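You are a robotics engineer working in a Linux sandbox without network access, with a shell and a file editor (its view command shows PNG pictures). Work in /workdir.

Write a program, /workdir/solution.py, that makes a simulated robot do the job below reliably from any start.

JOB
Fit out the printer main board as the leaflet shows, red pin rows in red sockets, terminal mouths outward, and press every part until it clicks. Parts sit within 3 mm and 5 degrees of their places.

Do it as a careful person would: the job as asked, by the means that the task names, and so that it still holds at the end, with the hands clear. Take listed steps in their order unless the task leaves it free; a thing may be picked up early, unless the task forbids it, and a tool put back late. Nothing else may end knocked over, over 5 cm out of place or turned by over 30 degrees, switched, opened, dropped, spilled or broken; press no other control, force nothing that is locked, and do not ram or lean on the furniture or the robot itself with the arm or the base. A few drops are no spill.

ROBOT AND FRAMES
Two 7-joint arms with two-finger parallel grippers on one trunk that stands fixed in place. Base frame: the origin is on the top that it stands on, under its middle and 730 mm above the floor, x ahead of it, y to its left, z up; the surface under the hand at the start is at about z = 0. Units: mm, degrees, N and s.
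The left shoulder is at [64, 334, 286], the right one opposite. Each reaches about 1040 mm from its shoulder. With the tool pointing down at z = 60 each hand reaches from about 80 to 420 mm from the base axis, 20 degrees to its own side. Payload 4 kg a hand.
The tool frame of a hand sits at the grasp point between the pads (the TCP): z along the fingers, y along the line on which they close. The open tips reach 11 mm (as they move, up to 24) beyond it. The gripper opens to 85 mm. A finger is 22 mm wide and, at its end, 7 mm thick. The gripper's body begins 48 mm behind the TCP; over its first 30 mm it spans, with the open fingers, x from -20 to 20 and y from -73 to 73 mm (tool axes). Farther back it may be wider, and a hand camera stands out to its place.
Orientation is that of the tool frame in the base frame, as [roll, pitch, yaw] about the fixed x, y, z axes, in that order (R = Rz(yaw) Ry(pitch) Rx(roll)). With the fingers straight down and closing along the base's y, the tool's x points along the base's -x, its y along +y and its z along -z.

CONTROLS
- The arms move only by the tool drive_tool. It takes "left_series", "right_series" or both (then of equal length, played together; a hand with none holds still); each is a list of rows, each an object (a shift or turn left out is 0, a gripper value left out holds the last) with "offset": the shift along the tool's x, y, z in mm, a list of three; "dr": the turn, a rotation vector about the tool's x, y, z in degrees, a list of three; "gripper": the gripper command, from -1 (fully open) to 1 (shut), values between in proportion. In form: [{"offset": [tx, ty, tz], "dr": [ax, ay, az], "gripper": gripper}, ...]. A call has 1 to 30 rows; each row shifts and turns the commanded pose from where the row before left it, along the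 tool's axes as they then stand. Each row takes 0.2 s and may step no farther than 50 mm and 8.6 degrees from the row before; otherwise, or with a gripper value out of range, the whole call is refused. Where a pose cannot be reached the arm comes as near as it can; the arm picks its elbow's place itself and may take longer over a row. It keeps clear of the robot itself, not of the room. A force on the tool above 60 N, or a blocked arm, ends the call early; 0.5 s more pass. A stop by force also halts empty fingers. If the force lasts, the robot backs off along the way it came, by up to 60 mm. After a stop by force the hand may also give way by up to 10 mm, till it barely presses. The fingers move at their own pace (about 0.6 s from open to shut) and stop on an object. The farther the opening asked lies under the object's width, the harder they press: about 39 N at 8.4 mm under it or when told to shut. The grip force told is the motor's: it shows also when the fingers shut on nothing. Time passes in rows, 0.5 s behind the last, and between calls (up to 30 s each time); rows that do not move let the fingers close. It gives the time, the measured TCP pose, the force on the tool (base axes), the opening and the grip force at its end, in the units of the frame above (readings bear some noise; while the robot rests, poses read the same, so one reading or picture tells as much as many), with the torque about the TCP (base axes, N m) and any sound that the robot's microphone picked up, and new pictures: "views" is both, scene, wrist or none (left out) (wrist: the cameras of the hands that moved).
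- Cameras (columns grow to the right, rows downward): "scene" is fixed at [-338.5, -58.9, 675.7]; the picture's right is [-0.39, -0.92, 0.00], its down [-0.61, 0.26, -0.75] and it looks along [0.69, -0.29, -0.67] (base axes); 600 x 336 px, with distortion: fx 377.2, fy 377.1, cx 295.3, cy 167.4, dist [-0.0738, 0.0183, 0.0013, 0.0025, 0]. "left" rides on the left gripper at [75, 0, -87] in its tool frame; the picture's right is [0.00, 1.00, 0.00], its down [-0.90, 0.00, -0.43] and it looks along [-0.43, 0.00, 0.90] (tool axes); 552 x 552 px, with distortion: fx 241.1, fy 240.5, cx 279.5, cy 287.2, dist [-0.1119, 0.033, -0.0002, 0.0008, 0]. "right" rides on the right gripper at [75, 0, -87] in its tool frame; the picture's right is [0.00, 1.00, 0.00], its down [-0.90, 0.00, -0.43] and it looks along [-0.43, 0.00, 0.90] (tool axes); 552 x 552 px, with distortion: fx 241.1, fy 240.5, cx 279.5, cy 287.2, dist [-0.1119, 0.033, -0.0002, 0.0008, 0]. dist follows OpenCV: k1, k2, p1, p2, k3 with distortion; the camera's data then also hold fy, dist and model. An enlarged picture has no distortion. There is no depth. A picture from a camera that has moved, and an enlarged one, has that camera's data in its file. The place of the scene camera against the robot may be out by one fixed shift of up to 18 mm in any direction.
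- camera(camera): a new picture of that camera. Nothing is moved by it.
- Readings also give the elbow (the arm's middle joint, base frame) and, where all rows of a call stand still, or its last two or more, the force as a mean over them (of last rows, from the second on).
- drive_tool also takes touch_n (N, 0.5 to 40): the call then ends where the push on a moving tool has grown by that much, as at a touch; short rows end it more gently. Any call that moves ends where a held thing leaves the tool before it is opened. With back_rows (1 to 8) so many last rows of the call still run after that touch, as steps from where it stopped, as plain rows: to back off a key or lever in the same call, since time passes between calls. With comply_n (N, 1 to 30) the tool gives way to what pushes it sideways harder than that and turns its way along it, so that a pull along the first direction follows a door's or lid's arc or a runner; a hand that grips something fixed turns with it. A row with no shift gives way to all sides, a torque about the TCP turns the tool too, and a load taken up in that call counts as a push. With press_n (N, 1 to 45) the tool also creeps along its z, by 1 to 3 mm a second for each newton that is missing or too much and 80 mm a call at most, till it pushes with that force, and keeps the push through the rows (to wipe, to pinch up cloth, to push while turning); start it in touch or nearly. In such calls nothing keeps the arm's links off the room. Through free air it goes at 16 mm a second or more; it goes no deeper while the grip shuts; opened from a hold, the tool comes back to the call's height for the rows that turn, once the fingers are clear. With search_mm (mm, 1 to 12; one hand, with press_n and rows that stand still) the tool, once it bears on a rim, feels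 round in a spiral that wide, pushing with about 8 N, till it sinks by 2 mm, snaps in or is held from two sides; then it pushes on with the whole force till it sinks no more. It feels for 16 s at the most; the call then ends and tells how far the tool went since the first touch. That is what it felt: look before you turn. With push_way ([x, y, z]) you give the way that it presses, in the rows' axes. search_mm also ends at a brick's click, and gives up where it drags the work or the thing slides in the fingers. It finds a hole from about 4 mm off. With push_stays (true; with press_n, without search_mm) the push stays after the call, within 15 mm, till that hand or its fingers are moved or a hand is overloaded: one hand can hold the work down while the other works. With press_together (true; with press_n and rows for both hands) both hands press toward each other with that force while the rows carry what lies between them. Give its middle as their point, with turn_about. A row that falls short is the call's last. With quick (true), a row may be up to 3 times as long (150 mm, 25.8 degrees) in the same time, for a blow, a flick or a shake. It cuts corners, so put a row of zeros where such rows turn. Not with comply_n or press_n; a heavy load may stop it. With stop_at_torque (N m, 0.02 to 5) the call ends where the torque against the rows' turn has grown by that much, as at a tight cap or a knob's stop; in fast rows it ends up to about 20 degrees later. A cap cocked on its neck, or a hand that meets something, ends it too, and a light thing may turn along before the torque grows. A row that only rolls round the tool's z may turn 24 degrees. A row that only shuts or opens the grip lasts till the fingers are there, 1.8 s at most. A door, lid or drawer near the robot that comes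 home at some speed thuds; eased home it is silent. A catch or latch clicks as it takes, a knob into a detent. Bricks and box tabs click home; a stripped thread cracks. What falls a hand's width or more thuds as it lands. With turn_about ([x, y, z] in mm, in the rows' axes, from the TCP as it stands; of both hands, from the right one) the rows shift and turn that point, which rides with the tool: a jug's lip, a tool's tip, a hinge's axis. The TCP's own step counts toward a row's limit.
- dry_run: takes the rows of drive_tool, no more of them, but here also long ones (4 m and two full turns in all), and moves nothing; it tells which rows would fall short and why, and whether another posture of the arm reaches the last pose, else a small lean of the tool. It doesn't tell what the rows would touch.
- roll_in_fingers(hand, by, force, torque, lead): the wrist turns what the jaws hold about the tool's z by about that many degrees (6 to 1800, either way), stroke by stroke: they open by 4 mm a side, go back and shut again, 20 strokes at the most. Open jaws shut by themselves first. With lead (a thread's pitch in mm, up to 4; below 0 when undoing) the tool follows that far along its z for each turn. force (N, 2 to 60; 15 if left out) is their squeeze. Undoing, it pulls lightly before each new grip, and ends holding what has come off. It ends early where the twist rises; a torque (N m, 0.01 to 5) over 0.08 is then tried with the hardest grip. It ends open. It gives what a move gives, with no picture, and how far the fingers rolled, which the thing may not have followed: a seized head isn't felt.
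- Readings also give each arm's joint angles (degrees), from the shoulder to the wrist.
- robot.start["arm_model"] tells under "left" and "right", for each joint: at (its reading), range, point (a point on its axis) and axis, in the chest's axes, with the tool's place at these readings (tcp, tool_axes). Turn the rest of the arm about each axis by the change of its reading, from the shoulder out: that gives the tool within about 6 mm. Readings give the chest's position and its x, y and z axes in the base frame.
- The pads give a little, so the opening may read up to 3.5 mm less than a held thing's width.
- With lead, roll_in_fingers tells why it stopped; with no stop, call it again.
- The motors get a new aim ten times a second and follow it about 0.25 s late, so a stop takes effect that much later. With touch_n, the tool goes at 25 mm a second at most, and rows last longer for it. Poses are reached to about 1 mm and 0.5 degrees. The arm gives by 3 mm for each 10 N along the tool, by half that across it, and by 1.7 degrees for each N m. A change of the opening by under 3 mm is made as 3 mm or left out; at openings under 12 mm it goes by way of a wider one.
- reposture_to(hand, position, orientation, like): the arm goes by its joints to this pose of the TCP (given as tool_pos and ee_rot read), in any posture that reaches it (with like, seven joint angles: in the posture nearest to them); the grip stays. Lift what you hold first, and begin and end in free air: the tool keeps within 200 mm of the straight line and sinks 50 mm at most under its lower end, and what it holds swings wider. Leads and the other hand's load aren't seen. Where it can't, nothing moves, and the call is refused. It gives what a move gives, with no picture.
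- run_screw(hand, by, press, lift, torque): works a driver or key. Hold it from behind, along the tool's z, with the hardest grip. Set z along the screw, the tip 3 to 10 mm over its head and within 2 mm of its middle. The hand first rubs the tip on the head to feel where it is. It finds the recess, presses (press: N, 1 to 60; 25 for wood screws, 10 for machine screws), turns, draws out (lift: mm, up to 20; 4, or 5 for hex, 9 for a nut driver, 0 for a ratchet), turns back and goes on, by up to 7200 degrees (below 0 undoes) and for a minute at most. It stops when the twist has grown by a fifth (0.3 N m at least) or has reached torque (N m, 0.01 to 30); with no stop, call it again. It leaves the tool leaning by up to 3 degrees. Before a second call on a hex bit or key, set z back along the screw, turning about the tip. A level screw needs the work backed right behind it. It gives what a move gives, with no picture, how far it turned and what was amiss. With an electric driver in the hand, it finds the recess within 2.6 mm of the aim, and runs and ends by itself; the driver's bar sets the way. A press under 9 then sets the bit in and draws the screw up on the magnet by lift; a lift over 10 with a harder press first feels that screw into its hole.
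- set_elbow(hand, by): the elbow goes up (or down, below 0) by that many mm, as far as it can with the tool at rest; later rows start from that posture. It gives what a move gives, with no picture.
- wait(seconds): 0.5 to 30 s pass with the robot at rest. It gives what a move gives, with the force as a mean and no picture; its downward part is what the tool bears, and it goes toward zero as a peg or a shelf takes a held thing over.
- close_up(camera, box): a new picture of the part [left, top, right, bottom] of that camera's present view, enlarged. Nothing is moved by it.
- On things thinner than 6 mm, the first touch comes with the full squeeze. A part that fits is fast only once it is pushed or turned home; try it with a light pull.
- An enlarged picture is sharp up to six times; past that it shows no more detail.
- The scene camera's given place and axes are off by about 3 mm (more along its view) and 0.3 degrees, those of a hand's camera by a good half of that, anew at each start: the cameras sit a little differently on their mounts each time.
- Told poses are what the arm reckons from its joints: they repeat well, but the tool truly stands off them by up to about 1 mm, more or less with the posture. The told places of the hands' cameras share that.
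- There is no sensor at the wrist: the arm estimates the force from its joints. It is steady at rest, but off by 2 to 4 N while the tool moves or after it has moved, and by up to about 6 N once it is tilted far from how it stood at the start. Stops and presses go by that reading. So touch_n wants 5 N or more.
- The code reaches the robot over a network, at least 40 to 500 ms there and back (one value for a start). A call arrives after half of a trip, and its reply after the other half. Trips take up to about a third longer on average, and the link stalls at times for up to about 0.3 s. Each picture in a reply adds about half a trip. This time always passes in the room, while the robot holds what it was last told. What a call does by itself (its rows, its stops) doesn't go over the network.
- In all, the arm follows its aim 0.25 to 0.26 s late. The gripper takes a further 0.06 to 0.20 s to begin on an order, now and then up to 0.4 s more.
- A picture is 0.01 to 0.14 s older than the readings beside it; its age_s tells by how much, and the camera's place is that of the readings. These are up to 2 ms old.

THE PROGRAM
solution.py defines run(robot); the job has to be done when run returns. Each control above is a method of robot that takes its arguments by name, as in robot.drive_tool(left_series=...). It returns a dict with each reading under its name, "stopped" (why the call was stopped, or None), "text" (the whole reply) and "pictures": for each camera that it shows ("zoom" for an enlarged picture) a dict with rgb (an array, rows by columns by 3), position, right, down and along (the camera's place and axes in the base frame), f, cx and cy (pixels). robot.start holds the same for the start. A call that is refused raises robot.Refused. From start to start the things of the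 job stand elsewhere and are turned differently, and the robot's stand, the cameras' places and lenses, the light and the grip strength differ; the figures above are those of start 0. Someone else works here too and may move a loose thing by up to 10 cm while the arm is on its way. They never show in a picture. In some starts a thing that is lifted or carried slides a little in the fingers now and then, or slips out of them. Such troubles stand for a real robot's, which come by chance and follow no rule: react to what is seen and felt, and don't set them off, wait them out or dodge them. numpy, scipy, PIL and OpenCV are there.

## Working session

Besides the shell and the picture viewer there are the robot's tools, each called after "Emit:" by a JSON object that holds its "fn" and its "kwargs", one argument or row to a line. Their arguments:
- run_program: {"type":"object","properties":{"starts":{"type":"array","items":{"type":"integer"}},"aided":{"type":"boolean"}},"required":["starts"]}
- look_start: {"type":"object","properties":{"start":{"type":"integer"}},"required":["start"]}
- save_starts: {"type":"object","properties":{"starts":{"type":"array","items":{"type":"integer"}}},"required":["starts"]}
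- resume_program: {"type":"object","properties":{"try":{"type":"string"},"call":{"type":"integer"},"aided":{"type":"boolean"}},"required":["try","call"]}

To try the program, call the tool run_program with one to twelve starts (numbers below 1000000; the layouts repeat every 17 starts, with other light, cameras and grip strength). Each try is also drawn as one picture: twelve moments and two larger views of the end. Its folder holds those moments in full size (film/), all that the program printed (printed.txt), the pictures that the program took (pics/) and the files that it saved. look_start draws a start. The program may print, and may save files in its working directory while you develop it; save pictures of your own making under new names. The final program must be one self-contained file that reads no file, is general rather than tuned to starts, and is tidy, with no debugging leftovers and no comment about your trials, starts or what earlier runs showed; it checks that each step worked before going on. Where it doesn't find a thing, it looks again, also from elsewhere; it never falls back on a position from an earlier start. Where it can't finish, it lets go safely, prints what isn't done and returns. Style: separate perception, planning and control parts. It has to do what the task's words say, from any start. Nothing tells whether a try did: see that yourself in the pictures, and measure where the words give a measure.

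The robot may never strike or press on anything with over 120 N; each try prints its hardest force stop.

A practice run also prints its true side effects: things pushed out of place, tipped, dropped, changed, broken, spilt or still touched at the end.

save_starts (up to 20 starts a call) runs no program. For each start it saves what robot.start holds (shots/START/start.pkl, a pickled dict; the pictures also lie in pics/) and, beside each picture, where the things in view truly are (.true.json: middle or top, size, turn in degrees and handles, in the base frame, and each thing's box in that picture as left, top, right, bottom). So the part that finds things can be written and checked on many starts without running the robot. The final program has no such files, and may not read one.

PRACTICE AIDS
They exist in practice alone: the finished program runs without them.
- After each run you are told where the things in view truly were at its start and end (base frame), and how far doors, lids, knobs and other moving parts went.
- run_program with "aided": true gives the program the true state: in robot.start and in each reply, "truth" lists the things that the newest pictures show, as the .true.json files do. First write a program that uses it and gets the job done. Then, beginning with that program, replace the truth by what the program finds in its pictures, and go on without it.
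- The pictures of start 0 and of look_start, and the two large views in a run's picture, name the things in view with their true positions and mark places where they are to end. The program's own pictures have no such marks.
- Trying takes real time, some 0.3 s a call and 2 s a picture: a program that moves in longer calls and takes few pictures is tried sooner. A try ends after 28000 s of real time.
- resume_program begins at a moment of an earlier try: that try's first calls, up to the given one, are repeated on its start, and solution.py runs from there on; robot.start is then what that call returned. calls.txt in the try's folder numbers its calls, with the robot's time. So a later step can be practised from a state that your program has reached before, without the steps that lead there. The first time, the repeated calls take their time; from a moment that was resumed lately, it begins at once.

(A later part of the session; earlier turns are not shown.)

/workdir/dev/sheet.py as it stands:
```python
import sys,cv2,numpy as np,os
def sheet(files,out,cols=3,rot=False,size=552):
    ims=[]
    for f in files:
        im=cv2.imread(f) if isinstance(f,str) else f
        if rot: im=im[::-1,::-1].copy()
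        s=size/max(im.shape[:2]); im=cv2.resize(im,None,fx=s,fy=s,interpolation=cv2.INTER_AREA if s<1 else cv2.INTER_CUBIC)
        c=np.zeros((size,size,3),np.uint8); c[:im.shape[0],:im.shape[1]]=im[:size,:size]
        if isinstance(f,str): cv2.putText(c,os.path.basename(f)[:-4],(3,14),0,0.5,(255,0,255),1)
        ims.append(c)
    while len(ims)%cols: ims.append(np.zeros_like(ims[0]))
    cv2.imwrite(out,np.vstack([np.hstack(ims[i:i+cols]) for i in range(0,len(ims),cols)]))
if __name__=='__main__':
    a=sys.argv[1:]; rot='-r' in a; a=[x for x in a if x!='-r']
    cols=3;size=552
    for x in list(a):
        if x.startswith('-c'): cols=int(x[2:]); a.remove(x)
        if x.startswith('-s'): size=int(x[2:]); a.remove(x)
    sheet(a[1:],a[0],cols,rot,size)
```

```bash
cd /workdir && cat solution.py; cat dev/st.py dev/fake.py dev/vw.py; tail -40 runs/017_start0/trace.txt
```

```text
import sys; sys.path.insert(0,'/workdir/dev')
from log import *
from t_plan import desc
def run(robot):
    w,c=restore(robot,0); tr=Trace(c); tap=Tap(c.link); p=Planner(c); h=Handler(c); keep=[]
    sight=h.sight
    def sight2(thing,T,view,weight,reaches):
        r=sight(thing,T,view,weight,reaches); keep.append((tr.n,thing.kind.name,T,view,r.pose))
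        tr.say('sight',thing.kind.name,'m %.2f s %.2f'%(r.match,r.support),'step',pose6(inverse(T)@r.pose),tap.err(thing.kind,r.pose)); r.match=r.support=1; return r
    h.sight=sight2
    for a in c.arms.values(): c.rise(a)
    board=w.the(BOARD)
    for k,(seat,off) in enumerate(((STEPS[0],0),(STEPS[1],2.2),(STEPS[5],0),(STEPS[6],0))):
      try:
        t=p.into_seat(w.the(seat.kind),seat,board,50) if seat.kind is not DRIVER else p.next_transfer(seat,board); tr.say(desc(t)); arm,part=t.arm,t.part
        h.take(t); tr.say('hold',pose6(arm.hold),'planned',pose6(t.hold))
        c.travel(arm,t.put.posture)
        local=inverse(board.pose)@t.goal
        def look(r):
            part.pose=arm.pose@arm.hold
            v=c.picture(arm,(part.middle+apply(board.pose,local[:3,3]))/2,r); h.measure_hold(arm,v); h.confirm(board,v)
            tr.say('rel',pose6(inverse(board.pose@local)@part.pose),'hold',pose6(arm.hold))
        def tool(z,dx=0): return board.pose@local@shift(dx,0,z)@inverse(arm.hold)
        def rel(): tr.say('by reading',pose6(inverse(board.pose@local)@arm.pose@arm.hold))
        look(60)
        arm.slide(tool(seat.depth+12),10); arm.slide(tool(seat.depth+3),3,touch_n=GUARD); look(40)
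        def settle(T):
            arm.slide(T,3); rel()
            for i in range(3):
                e=(T[:3,3]-arm.pose[:3,3])*(1,1,0)
                if np.linalg.norm(e)<0.35: break
                arm.slide(moved(arm.aim,0.7*e)); rel()
        settle(tool(seat.depth+3,off))
        arm.slide(moved(arm.aim,-(seat.depth+6)*Z),1,touch_n=TOUCH); rel(); look(40)
        if off:
            arm.slide(moved(arm.aim,3*Z),3); settle(tool(seat.depth+3,1.0))
            arm.slide(moved(arm.aim,-(seat.depth+6)*Z),1,touch_n=TOUCH); rel(); look(40)
        if k==0 or k==3:
          for i in range(9):
            arm.slide(moved(arm.aim,-2.5*Z),1.3); rel()
            if np.linalg.norm(arm.force)>42 or c.link.heard: break
        elif k==1:
            arm.slide(moved(arm.aim,-25*Z),2,touch_n=40); rel()
        else:
            arm.drive([{}]*8,press_n=42); rel(); arm.aim=arm.pose
        tr.say('heard',c.link.heard); c.link.heard=[]
        look(40)
        arm.slide(moved(arm.pose,0*Z),3); rel()
        h.release(arm,moved(arm.pose,35*Z)); part.pose=board.pose@local; part.seat=seat
        v=c.picture(arm,part.middle,35); h.confirm(board,v); h.confirm(part,v); tr.say('final',pose6(inverse(board.pose@local)@part.pose))
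      except Setback as e: print('setback',e); break
    for x in keep: x[3].__dict__.pop('smooth',None)
    pickle.dump(keep,open('keep.pkl','wb')); print(round(time.process_time()),time.time()-tr.t0)
from vw import *
KINDS={k.name:k for k in KIT+[BOARD,WORK_BOARD]}
def state(s,run='013'):
    st=pickle.load(open(f'/workdir/runs/{run}_start{s}/state.pkl','rb')); w=World(); w.leaflet=st['leaflet']; w.unexplored=Boxes.spanning([(-900,900,-900,900,0,36)])
    for n,T,vs in st['things']:
        t=Thing(KINDS[n],T); t.views=vs; w.things.append(t)
    return st,w
import sys; sys.path.insert(0,'/workdir/dev')
from lib import *
import pickle,json,glob
class Fake:
    """kinematic stand-in for dry checks"""
    class Refused(Exception): pass
    def __init__(s,n):
        s.start=pickle.load(open(f'/workdir/shots/{n}/start.pkl','rb')); th={}
        for f in glob.glob(f'/workdir/shots/{n}/pics/*.true.json'):
            for t in json.load(open(f))['things']: th[t['name'],tuple(t['centre'])]=t
        s.start['truth']=list(th.values()); s.r={k:v for k,v in s.start.items() if k not in('pictures',)}; s.r.update(stopped=None,text='')
        s.reach={h:Reach(Kinematics(s.start['arm_model'][h],np.array(s.start['chest position']))) for h in HANDS}; s.n=0
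    def set(s,h,q):
        T=s.reach[h].kin.forward(q)[2][0]; s.r[h+'_joint angles']=np.degrees(q); s.r[h+'_tool_pos']=T[:3,3]; s.r[h+'_ee_rot']=Rotation.from_matrix(T[:3,:3]).as_euler('xyz',degrees=True)
    def T(s,h): return frame(Rotation.from_euler('xyz',s.r[h+'_ee_rot'],degrees=True).as_matrix(),s.r[h+'_tool_pos'])
    def reposture_to(s,hand,position,orientation,like): s.n+=1; s.set(hand,np.radians(like)); return dict(s.r)
    def drive_tool(s,**k):
        for h in HANDS:
            for row in k.get(h+'_series',[]):
                if 'gripper' in row: s.r[h+'_finger_gap']=42.5*(1-row['gripper'])
                if 'offset' in row:
                    T=s.T(h)@frame(Rotation.from_rotvec(row['dr'],degrees=True).as_matrix(),row['offset']); s.set(h,s.reach[h].follow(np.radians(s.r[h+'_joint angles']),T))
        return dict(s.r)
    def close_up(s,camera,box):
        C=s.T(camera)@CAMERA_MOUNT
        return {'text':'','pictures':{'zoom':dict(rgb=np.zeros((8,8,3),np.uint8),f=500,cx=4,cy=4,position=C[:3,3],right=C[:3,0],down=C[:3,1],along=C[:3,2])}}
import sys; sys.path.insert(0,'/workdir/dev')
import lib; from lib import *
import pickle
from sheet import sheet
def views(path): return pickle.load(open(path,'rb'))
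np.set_printoptions(precision=2,suppress=True,linewidth=170)
def vrect(v,T,z,ar,br,res,grid=10,axes=(0,1,2)):
    a=np.arange(ar[0],ar[1],res);b=np.arange(br[1],br[0],-res)
    aa,bb=np.meshgrid(a,b); P=np.zeros(aa.shape+(3,)); P[...,axes[0]]=aa;P[...,axes[1]]=bb;P[...,axes[2]]=z
    uv=v.project(apply(T,P)).astype(np.float32)
    im=cv2.remap(v.rgb[:,:,::-1].copy(),uv[...,0],uv[...,1],cv2.INTER_CUBIC)
    im=(255*(im/255.)**0.75).astype(np.uint8)
    if grid:
        o=im.copy()
        for x in np.arange(np.ceil(ar[0]/grid)*grid,ar[1],grid):
            c=int(round((x-ar[0])/res)); cv2.line(o,(c,0),(c,im.shape[0]),(255,0,255),1)
        for y in np.arange(np.ceil(br[0]/grid)*grid,br[1],grid):
            c=int(round((br[1]-y)/res)); cv2.line(o,(0,c),(im.shape[1],c),(255,0,255),1)
        im=cv2.addWeighted(im,0.65,o,0.35,0)
        for x in np.arange(np.ceil(ar[0]/grid)*grid,ar[1],grid):
            cv2.putText(im,'%g'%x,(int((x-ar[0])/res)-8,10),0,0.35,(0,0,255),1)
        for y in np.arange(np.ceil(br[0]/grid)*grid,br[1],grid):
            cv2.putText(im,'%g'%y,(0,int((br[1]-y)/res)+4),0,0.35,(0,0,255),1)
    return im
def tri(obs):
    A=np.zeros((3,3));b=np.zeros(3)
    for v,px in obs:
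        d=v.rays(np.array(px,float)); M=np.eye(3)-np.outer(d,d); A+=M;b+=M@v.eye
    P=np.linalg.solve(A,b)
    return P,[np.round(v.project(P)-px,1).tolist() for v,px in obs]
import glob
def data(s):
    V,tr=views(sorted(glob.glob(f'/workdir/runs/01[0-2]_start{s}/views.pkl'))[-1]); D={}
    for t,v in V:
        v.fingers=finger_boxes(v.opening).grown(0.4).at(v.tool); v.arms=v.fingers; D.setdefault(t,[]).append(v)
    return D,tr
STARTS=[s for s in range(17) if s!=9]
def eul(T): return Rotation.from_matrix(T[:3,:3]).as_euler('xyz',degrees=True)
def show(S,T,v,zoom=2,reach=0.6,found=True,blockers=Boxes()):
    im=cv2.resize((255*(v.rgb[:,:,::-1]/255.)**0.7).astype(np.uint8),None,fx=zoom,fy=zoom,interpolation=cv2.INTER_CUBIC)
    o=Outline(S,T,v,reach,v.fingers+blockers)
    if not len(o.points): return im
    for p,q,w in zip((v.project(apply(T,o.points))+0.5)*zoom-0.5,(o.pixels+0.5)*zoom-0.5,o.weights):
        cv2.circle(im,tuple(np.round(p*16).astype(int)),8,(255,0,255),-1,cv2.LINE_AA,4)
        if found and w>0.25: cv2.circle(im,tuple(np.round(q*16).astype(int)),int(8+8*w),(0,255,255),-1,cv2.LINE_AA,4)
    return im
104 t160.1 r554 drive_too l 1 rows [-0.48  0.05  0.36] g[]  -> p[ 260.3 -240.5   62.1] F[ 0.8 -0.1 -0.3] gap 19.2 
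  # by reading [-0.42, -1.13, 9.62] [0.0, -0.2, -0.1]
105 t161.0 r561 drive_too l 1 rows [ 0.64  0.34 -0.47] g[]  -> p[ 262.2 -239.8   62.3] F[-0.3  0.  -0.7] gap 19.2 
  # by reading [0.42, 0.71, 9.82] [0.0, -0.2, -0.1]
106 t163.3 r577 drive_too l 13 rows [ 7.53 -0.13 10.1 ] g[] {'touch_n': 6.0} -> p[ 262.3 -240.3   57.7] F[0.8 0.6 0.5] gap 19.2 stopped in row 8 (left hand): the force on the tool changed by as much as was asked; the commanded pose now lies on the row's line, as far along as the tool got
    {'stopped in row 8 (left hand)': "the force on the tool changed by as much as was asked; the commanded pose now lies on the row's line, as far along as the tool got"}
  # by reading [0.86, 0.43, 5.23] [0.0, -0.2, -0.1]
107 t163.3 r580 close_up l  {'box': [212, 246, 346, 379]} -> p[ 262.3 -240.3   57.7] F[0.8 0.6 0.5] gap 19.2 
    {'4.02 times; it has an f, cx and cy of its own': ''}
  # sight red fuse m 0.69 s 0.56 step [0.1, 0.04, -0.5] [-1.2, 0.6, 0.3] err [-0.38  0.66  0.32] tilt 0/1
  # sight main board m 0.63 s 0.43 step [-0.12, 0.07, -0.03] [-0.0, -0.0, 0.0] err [ 0.35  0.72 -0.49] tilt 0/0
  # rel [0.41, -0.0, 5.45] [-0.2, -0.3, -0.0] hold [0.73, 0.1, 35.84] [-106.6, -105.8, 34.6]
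108 t164.9 r587 drive_too l 2 rows [ 1.49 -0.03  2.  ] g[]  -> p[ 262.3 -240.3   57.7] F[0.6 2.1 3.6] gap 19.2 
  # by reading [0.87, 0.01, 5.38] [-0.4, -0.4, -0.0]
109 t166.0 r596 drive_too l 2 rows [ 1.49 -0.03  2.  ] g[]  -> p[ 262.4 -240.4   57.2] F[0.6 2.7 7.3] gap 19.2 
  # by reading [1.13, -0.04, 4.92] [-0.5, -0.6, 0.1]
110 t167.1 r601 drive_too l 2 rows [ 1.49 -0.03  2.  ] g[]  -> p[ 262.4 -240.4   57.2] F[ 0.2  4.3 11. ] gap 19.2 
  # by reading [1.09, -0.14, 4.99] [-0.7, -0.6, -0.0]
111 t168.2 r606 drive_too l 2 rows [ 1.49 -0.03  2.  ] g[]  -> p[ 262.5 -240.4   57.1] F[-0.2  5.6 14.3] gap 19.2 
  # by reading [1.19, -0.12, 4.93] [-0.8, -0.6, -0.1]
112 t169.3 r612 drive_too l 2 rows [ 1.49 -0.03  2.  ] g[]  -> p[ 262.5 -240.4   57. ] F[-0.5  6.9 17.4] gap 19.2 
  # by reading [1.18, -0.22, 4.91] [-1.0, -0.7, -0.2]
113 t170.4 r619 drive_too l 2 rows [ 1.49 -0.03  2.  ] g[]  -> p[ 262.3 -240.3   52.5] F[-0.1  6.2 14.2] gap 19.2 
    {'heard': 'snap'}
  # by reading [0.93, -0.19, 0.33] [-0.8, -0.5, -0.1]
  # heard ['heard: snap']
114 t170.4 r621 close_up l  {'box': [211, 249, 346, 384]} -> p[ 262.3 -240.3   52.5] F[-0.1  6.2 14.2] gap 19.2 
    {'3.98 times; it has an f, cx and cy of its own': ''}
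  # sight red fuse m 0.55 s 0.54 step [0.2, 0.09, -0.5] [-2.2, 0.8, -0.1] err [ 0.19  0.34 -0.28] tilt 2/1
  # sight main board m 0.57 s 0.38 step [0.49, -0.05, -0.22] [0.0, -0.0, -0.0] err [ 0.64  0.34 -0.71] tilt 0/0
  # rel [0.56, -0.05, 0.1] [-1.9, -0.2, -0.5] hold [0.77, 0.2, 35.82] [-106.9, -106.5, 33.3]
115 t172.3 r631 drive_too l 4 rows [-5.89  0.15 -7.83] g[]  -> p[ 262.1 -239.8   52.6] F[ 1.6  0.3 -1.7] gap 19.2 
  # by reading [0.01, 0.25, 0.51] [-1.7, 0.1, -0.2]
116 t173.4 r635 drive_too l 1 rows [0 0 0] g[0.38]  -> p[ 261.5 -240.6   53.9] F[ 0.5  0.6 -1. ] gap 26.0 
117 t174.9 r638 drive_too l 4 rows [-21.07   0.02 -28.08] g[]  -> p[ 261.2 -239.7   88.6] F[ 0.1 -1.1 -2.4] gap 26.0 
118 t174.9 r639 close_up l  {'box': [226, 217, 334, 325]} -> p[ 261.2 -239.7   88.6] F[ 0.1 -1.1 -2.4] gap 26.0 
    {'5.03 times; it has an f, cx and cy of its own': ''}
  # sight main board m 0.83 s 0.55 step [-1.0, -1.46, -0.0] [-0.0, 0.1, -0.3] err [-0.08  0.01 -0.72] tilt 0/0
  # sight red fuse m 0.98 s 0.75 step [0.69, -0.18, 0.05] [-1.2, -0.5, 1.1] err [ 0.27 -0.12 -0.32] tilt 1/1
  # final [0.69, -0.18, 0.05] [-1.2, -0.5, 1.1]
```

View /workdir/dev/o.png

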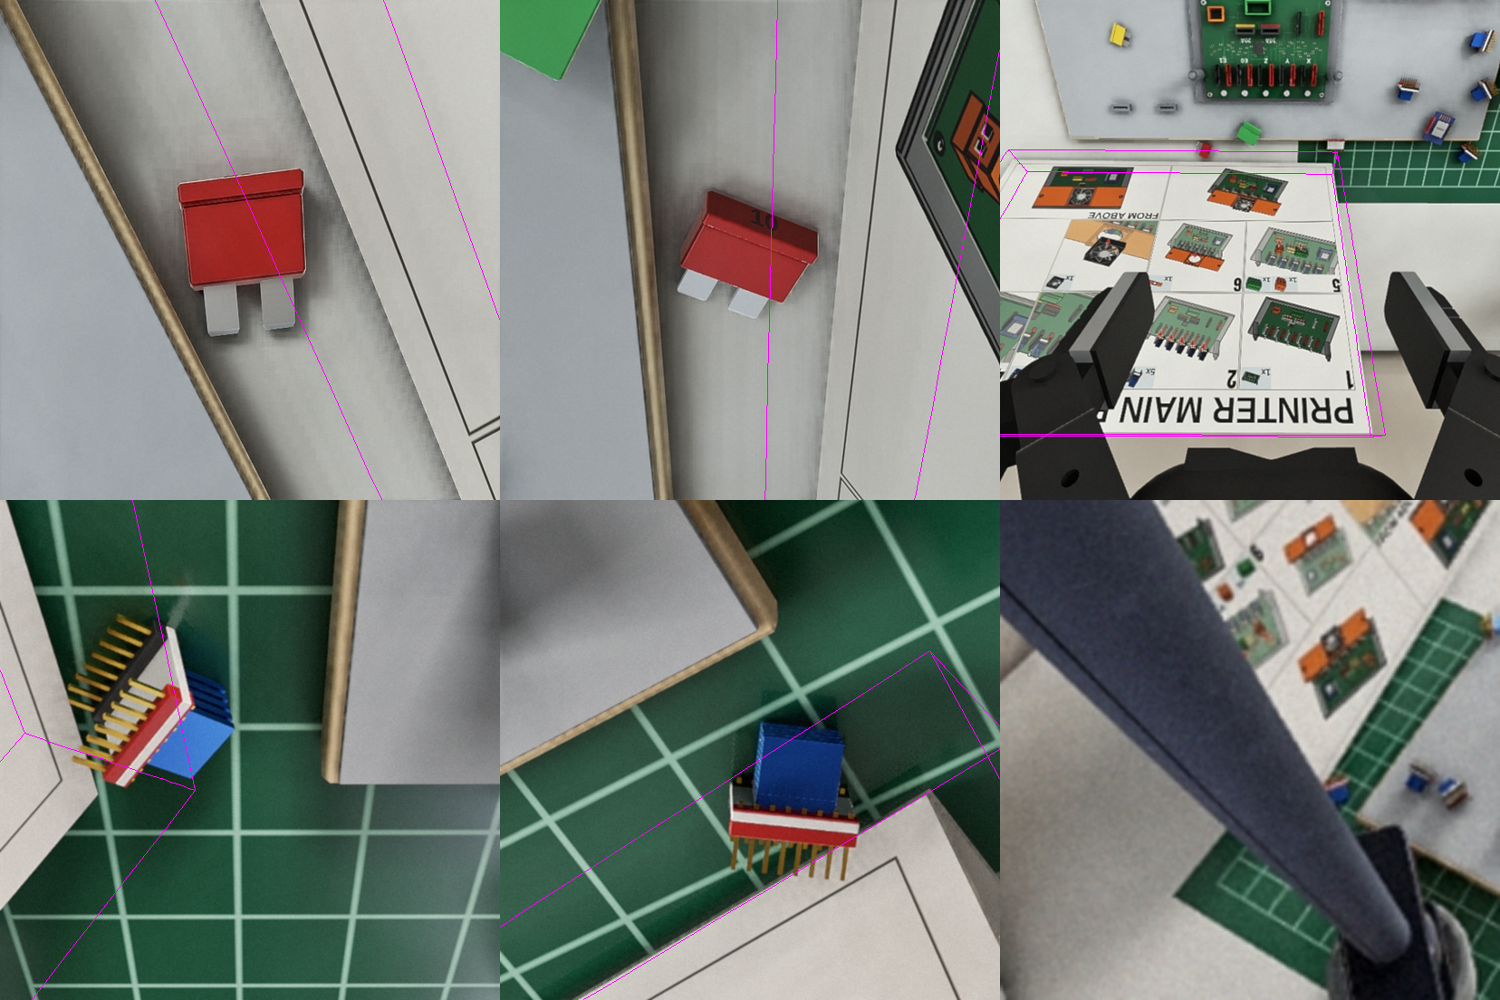

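```bash
cd /workdir && cp -r src dev/src_bak2 && grep -h "heard\|sound" runs/01[5-7]*/texts.txt | sort | uniq -c; sed -n 1,30p runs/017_start0/texts.txt | cut -c1-300; grep -n "sight\|rel " runs/017_start0/trace.txt | cut -c1-170 | head -50; cat dev/t8.py dev/t12.py
```

```text
      3 heard: snap
--- 1
t: 1.7
left_tool_pos: [322.6, -53.2, 359.4]
left_ee_rot: [-179.9, 0.2, -179.9]
left_contact_force: [1.1, -1.1, 0.4]
left_torque: [0.32, 0.04, -0.27]
left_finger_gap: 85.2
left_finger_force: 0.1
left_joint angles: [53.6, 20.9, -3.0, 71.0, 1.2, 88.0, 123.5]
left_elbow: [152.9, 213.0, 678.9]
right_tool_pos: [377.6, -573.0, 350.5]
right_ee_rot: [-179.9, 0.0, -180.0]
right_contact_force: [0.1, 0.0, 0.0]
right_torque: [0.01, 0.03, 0.0]
right_finger_gap: 85.2
right_finger_force: 0.2
right_joint angles: [-21.0, 12.1, 21.2, 85.4, -4.3, 83.3, -137.7]
right_elbow: [142.1, -367.9, 697.1]
left joints allow a turn about the tool's z of: [60.0, -340.0]
chest position: [-0.1, 0.2, 285.8]
chest axes: [[1.0, 0.0, 0.0], [0.0, 1.0, 0.0], [0.0, 0.0, 1.0]]
--- 2
t: 5.1
left_tool_pos: [322.7, -53.2, 359.3]
left_ee_rot: [180.0, 0.0, -179.9]
left_contact_force: [1.0, -0.9, 0.4]
left_mean force: [1.05, -0.99, 0.31]
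left_torque: [0.36, 0.05, -0.26]
left_finger_gap: 20.8
left_finger_force: 0.1
8:  # sight stepper driver m 0.83 s 0.84 step [-0.92, 0.09, 0.07] [0.3, -0.2, -0.0] err [-0.87  1.63  0.07] tilt 0/0
15:  # sight stepper driver m 0.80 s 0.75 step [0.0, -0.13, -0.04] [-0.3, -1.0, 0.3] err [-0.57  1.09  0.45] tilt 1/2
22:  # sight stepper driver m 0.81 s 0.72 step [0.06, -0.36, -0.08] [-1.0, -1.4, 0.2] err [-0.35  1.47 -0.19] tilt 1/1
23:  # sight main board m 0.87 s 0.52 step [-0.45, -0.09, 0.06] [0.0, 0.0, 0.2] err [-0.16  1.24 -0.44] tilt 0/0
24:  # rel [0.56, -0.76, 40.21] [-0.6, -1.4, -0.1] hold [0.89, -0.06, 38.42] [-126.7, 127.2, 2.4]
29:  # sight stepper driver m 0.81 s 0.67 step [0.01, -0.33, -0.06] [-1.0, -1.1, 0.1] err [-0.17  0.83 -0.23] tilt 0/1
30:  # sight main board m 0.88 s 0.50 step [-0.07, -0.29, -0.11] [0.0, -0.2, -0.0] err [-0.49  1.14 -0.55] tilt 0/0
31:  # rel [0.27, 0.01, 9.44] [-0.2, 0.5, -0.2] hold [0.86, -0.01, 38.4] [-127.0, 127.2, 2.1]
39:  # sight stepper driver m 0.83 s 0.67 step [0.08, -0.27, -0.03] [-0.6, -1.1, 0.1] err [-0.02  0.46 -0.39] tilt 0/1
40:  # sight main board m 0.88 s 0.50 step [0.29, 0.1, -0.03] [0.3, 0.0, 0.0] err [-0.33  0.89 -0.58] tilt 0/0
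41:  # rel [0.43, -0.05, 1.15] [-0.0, 0.0, -0.1] hold [0.8, -0.08, 38.36] [-126.8, 127.1, 1.7]
60:  # sight stepper driver m 0.84 s 0.76 step [-0.23, -0.4, -0.05] [-1.3, 0.2, 0.1] err [ 0.1   1.14 -0.86] tilt 1/1
61:  # sight main board m 0.88 s 0.51 step [0.33, -0.26, -0.04] [-0.1, 0.0, -0.0] err [-0.25  0.5   0.38] tilt 0/0
62:  # rel [0.19, -0.15, -0.23] [-0.7, 1.1, -0.1] hold [0.93, 0.23, 38.38] [126.5, -126.8, -1.0]
69:  # sight main board m 0.89 s 0.51 step [-0.85, 0.64, -0.02] [-0.2, 0.2, -0.0] err [-0.28  0.56 -0.64] tilt 0/0
70:  # sight stepper driver m 0.84 s 0.70 step [-0.02, 0.1, 0.03] [0.2, -0.2, 0.2] err [-0.21  0.57 -0.54] tilt 0/0
78:  # sight stepper driver m 0.91 s 0.79 step [-0.25, -0.2, 0.05] [0.1, -0.0, -0.0] err [-0.09  0.99  0.05] tilt 0/0
85:  # sight stepper driver m 0.87 s 0.66 step [0.02, -0.31, 0.0] [-0.0, -0.1, 0.1] err [-0.2   1.14  0.24] tilt 0/0
92:  # sight stepper driver m 0.88 s 0.63 step [0.23, -0.23, -0.05] [-0.0, -0.9, -0.1] err [-0.33  0.44 -0.05] tilt 1/0
93:  # sight main board m 0.80 s 0.49 step [0.23, -0.21, 0.08] [-0.0, -0.0, -0.0] err [-0.26  0.26 -0.56] tilt 0/0
94:  # rel [-0.09, 0.17, 29.46] [0.1, -0.8, -0.0] hold [-1.93, 0.23, 38.68] [179.9, 0.1, -1.6]
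99:  # sight stepper driver m 0.90 s 0.69 step [0.23, -0.28, -0.0] [-0.0, -0.9, 0.1] err [0.11 0.32 0.57] tilt 0/1
100:  # sight main board m 0.75 s 0.50 step [0.11, 0.09, 0.08] [0.0, 0.1, 0.0] err [-0.1   0.21 -0.48] tilt 0/0
101:  # rel [0.01, 0.23, 8.97] [-0.2, -0.0, 0.0] hold [-1.93, 0.28, 38.64] [180.0, -0.1, -1.6]
109:  # sight stepper driver m 0.88 s 0.68 step [0.17, -0.26, 0.05] [0.0, -0.5, -0.0] err [-0.33  0.53  0.17] tilt 0/1
110:  # sight main board m 0.75 s 0.50 step [-0.39, -0.11, 0.01] [-0.0, 0.0, 0.0] err [-0.43  0.4  -0.47] tilt 0/0
111:  # rel [2.7, 0.17, 1.56] [-0.1, 0.3, -0.1] hold [-1.99, 0.26, 38.58] [-180.0, -0.0, 1.0]
124:  # sight stepper driver m 0.89 s 0.66 step [-0.05, -0.29, 0.12] [0.0, 0.4, 0.3] err [-0.16  0.81  0.06] tilt 2/1
125:  # sight main board m 0.77 s 0.49 step [-1.38, 0.01, -0.03] [0.1, 0.1, 0.3] err [-0.4   0.33 -0.49] tilt 0/0
126:  # rel [1.76, 0.01, 6.42] [0.3, 1.3, -0.1] hold [-2.21, 0.29, 38.51] [-180.0, 0.4, -0.4]
132:  # sight stepper driver m 0.92 s 0.60 step [-0.26, -0.28, 0.29] [-0.0, 1.0, -0.0] err [-0.46  0.37  0.15] tilt 2/0
133:  # sight main board m 0.73 s 0.54 step [-0.42, 0.07, -0.03] [-0.1, -0.1, 0.0] err [-0.64  0.76  0.48] tilt 0/0
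134:  # rel [3.01, 0.03, -2.37] [0.2, 1.6, -0.3] hold [-2.43, 0.28, 38.34] [180.0, 0.1, 1.3]
141:  # sight main board m 0.81 s 0.54 step [-0.05, -0.27, 0.04] [0.0, 0.0, 0.1] err [-0.87  0.58 -0.49] tilt 0/0
142:  # sight stepper driver m 0.63 s 0.38 step [1.03, -0.29, -0.08] [-0.3, 0.7, 0.1] err [-2.41  2.54  2.5 ] tilt 1/0
149:  # sight radio module m 0.88 s 0.76 step [0.48, 0.28, 0.06] [0.1, -0.5, -0.0] err [ 0.06  1.14 -0.36] tilt 1/0
156:  # sight radio module m 0.51 s 0.48 step [-0.34, -0.23, 0.05] [0.7, 1.4, 0.2] err [-0.65  0.18 -0.59] tilt 1/1
162:  # sight radio module m 0.63 s 0.62 step [0.0, -0.19, 0.1] [0.5, 0.6, 0.3] err [-0.08  0.26 -0.07] tilt 1/1
163:  # sight main board m 0.86 s 0.53 step [0.15, 0.23, 0.29] [0.0, 0.0, 0.0] err [-0.6   0.62 -0.2 ] tilt 0/0
164:  # rel [0.64, -0.41, 30.47] [0.3, 0.7, 0.1] hold [-1.46, 0.19, 29.37] [-179.2, 0.5, 10.8]
169:  # sight radio module m 0.65 s 0.57 step [-0.02, -0.18, 0.1] [0.6, 0.5, 0.2] err [ 0.18  1.15 -0.51] tilt 0/1
170:  # sight main board m 0.94 s 0.65 step [0.3, 0.25, 0.01] [0.0, 0.0, -0.1] err [-0.2   0.56 -0.19] tilt 0/0
171:  # rel [0.05, 0.08, 8.98] [0.2, -0.0, 0.2] hold [-1.48, 0.18, 29.37] [-179.1, 0.4, 10.9]
179:  # sight radio module m 0.65 s 0.58 step [0.05, -0.18, 0.13] [0.7, 0.3, 0.2] err [-0.48  0.7  -0.59] tilt 0/1
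180:  # sight main board m 0.95 s 0.62 step [-0.05, -0.38, -0.12] [-0.0, -0.1, 0.0] err [-0.53  0.37 -0.31] tilt 0/0
181:  # rel [0.0, -0.31, 5.1] [0.2, -0.1, 0.1] hold [-1.41, 0.18, 29.33] [-179.0, 0.3, 11.2]
188:  # sight radio module m 0.64 s 0.53 step [-1.62, -0.41, 0.77] [-0.4, 0.8, 0.3] err [-0.98  1.51 -1.75] tilt 1/1
189:  # sight main board m 0.94 s 0.63 step [0.33, 0.14, -0.1] [0.1, -0.1, 0.0] err [-0.25  0.23  0.59] tilt 0/0
190:  # rel [-1.24, -0.34, -1.84] [-1.2, -0.1, 0.2] hold [-3.16, 0.41, 28.92] [179.2, -0.4, -10.4]
197:  # sight main board m 0.95 s 0.63 step [-1.01, 0.1, -0.03] [-0.1, 0.2, 0.1] err [ 0.2  -0.01 -0.45] tilt 0/0
from t_plan import *
s=int(sys.argv[1]); w=world(s); c=Crew(Fake(s),w)
print(np.degrees(c.arms['left'].reach.kin.limits).T)
for seat in STEPS:
    for k in range(4):
        t=Planner(c,seat).next_transfer()
        if not t: break
        R=t.arm.reach
        with w.supposing(t.part,shift(z=-500)):
            ob=c.obstacles(t.arm)+w.unexplored; hand=hand_boxes(t.grip.width)+t.part.kind.solid.at(t.grip.hold)
            way=R.path(t.pick.posture,t.put.posture,ob,hand)
            top=max(R.kin.forward(q)[2][0][2,3] for q in way) if way else -1
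            if top<0:
                print(seat.kind.name,desc(t),top); print('  ',np.degrees(t.pick.posture).round(),t.pick.hover[:3,3].round()); print('  ',np.degrees(t.put.posture).round(),t.put.hover[:3,3].round())
                lw=[t.pick.posture,*[q for q in [R.via(t.pick.posture,t.put.posture,x,120,ob) for x in np.linspace(0,1,9)] if q is not None],t.put.posture]
                for a,b in zip(lw,lw[1:]):
                    T=R.kin.forward(b)[2][0]
                    print('     ',np.degrees(b).round(),T[:3,3].round(),round(lean(T)),R.swing_clear(a,b,ob,hand,600),'slack %.0f'%R.slack(b[None],ob)[0],'hand %.0f'%hand.at(T).clearances(ob+R.base).min())
        if t.seat is seat: t.part.pose=t.goal; t.part.seat=seat; break
        t.part.pose=t.goal if t.seat else w.settled(t.part.kind,laid_flat(t.part.kind,t.goal))
from t_plan import *
import collections
def names(p,part,boxes):
    w=p.world; L=[(t.kind.name[:4],t.solid) for t in w.things if t is not part]+[('leaf',w.leaflet),('wall',cell_boxes()[:4]),('trunk',cell_boxes()[4:])]+[(a.name,a.reach.base) for a in p.arms]
    return '+'.join(n for n,b in L if boxes.clearances(b).min()<1.3)
def why(p,arm,part,grip):
    T=part.pose@grip.tool; ob=p.crew.obstacles(arm,part); R=arm.reach
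    q=R.kin.backward(T,TWISTS)[0]
    if not (R.kin.margin(q)>4).any(): return 'noIK'
    q,c=R.solutions(T,TWISTS); q=q[np.isfinite(c)]
    if not len(q): return 'strain'
    s=R.slack(q,ob)
    if s.max()<=0: return 'slack%.0f/%.0f'%(s.max(),R.slack(q,p.world.room).max())
    return 'ok' if p.pick_stop(arm,part,grip) else 'hover'
def explain(p,part):
    g=rough_grips(part,p.world.level_under(part.solid.corners()).min()); z=BENCH[:3,:3].T@part.pose[:3,2]
    print('PART',part.kind.name,apply(inverse(BENCH),part.middle).round(),'tilt %.0f'%np.degrees(np.arccos(z[2])),'top toward %.0f'%np.degrees(np.arctan2(z[1],z[0])),[('%.0f'%s[0][0],len(s)) if s else None for s in p.next_steps])
    out=[]
    for least,which,costs in sorted(p.families(part,g,g.every,0),key=lambda x:x[0])[:400]:
        cc=costs+g.crowding(which,part.pose,p.obstacles(part),True,-part.pose[:3, :3] @ g.holds[which[0], 2, :3]); grip=g[which[cc.argmin()]]
        T=part.pose@grip.tool
        out.append(('X'+names(p,part,grip.hand(True).at(T)) if not np.isfinite(cc.min()) else ','.join(why(p,a,part,grip) for a in p.arms)))
    print('  ',collections.Counter(out).most_common(25), apply(inverse(p.world.the(WORK_BOARD).pose),part.middle), 'leaf',p.world.leaflet.distances(part.middle).min())
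if __name__=='__main__':
  for s in map(int,sys.argv[1:]):
    w=world(s); c=Crew(Fake(s),w); done=False
    for seat in STEPS:
        for k in range(5):
            p=Planner(c,seat); t=p.next_transfer()
            if not t:
                print('layout',s)
                for part in w.loose():
                    if part.kind is seat.kind: explain(p,part); done=True
                break
            if t.seat is seat: t.part.pose=t.goal; t.part.seat=seat; break
            t.part.pose=t.goal if t.seat else w.settled(t.part.kind,laid_flat(t.part.kind,t.goal))
        if done and seat.kind is not DRIVER: break
        if done: 
            for x in w.all(DRIVER):
                if not x.seat: w.things.remove(x)
            done=False
```

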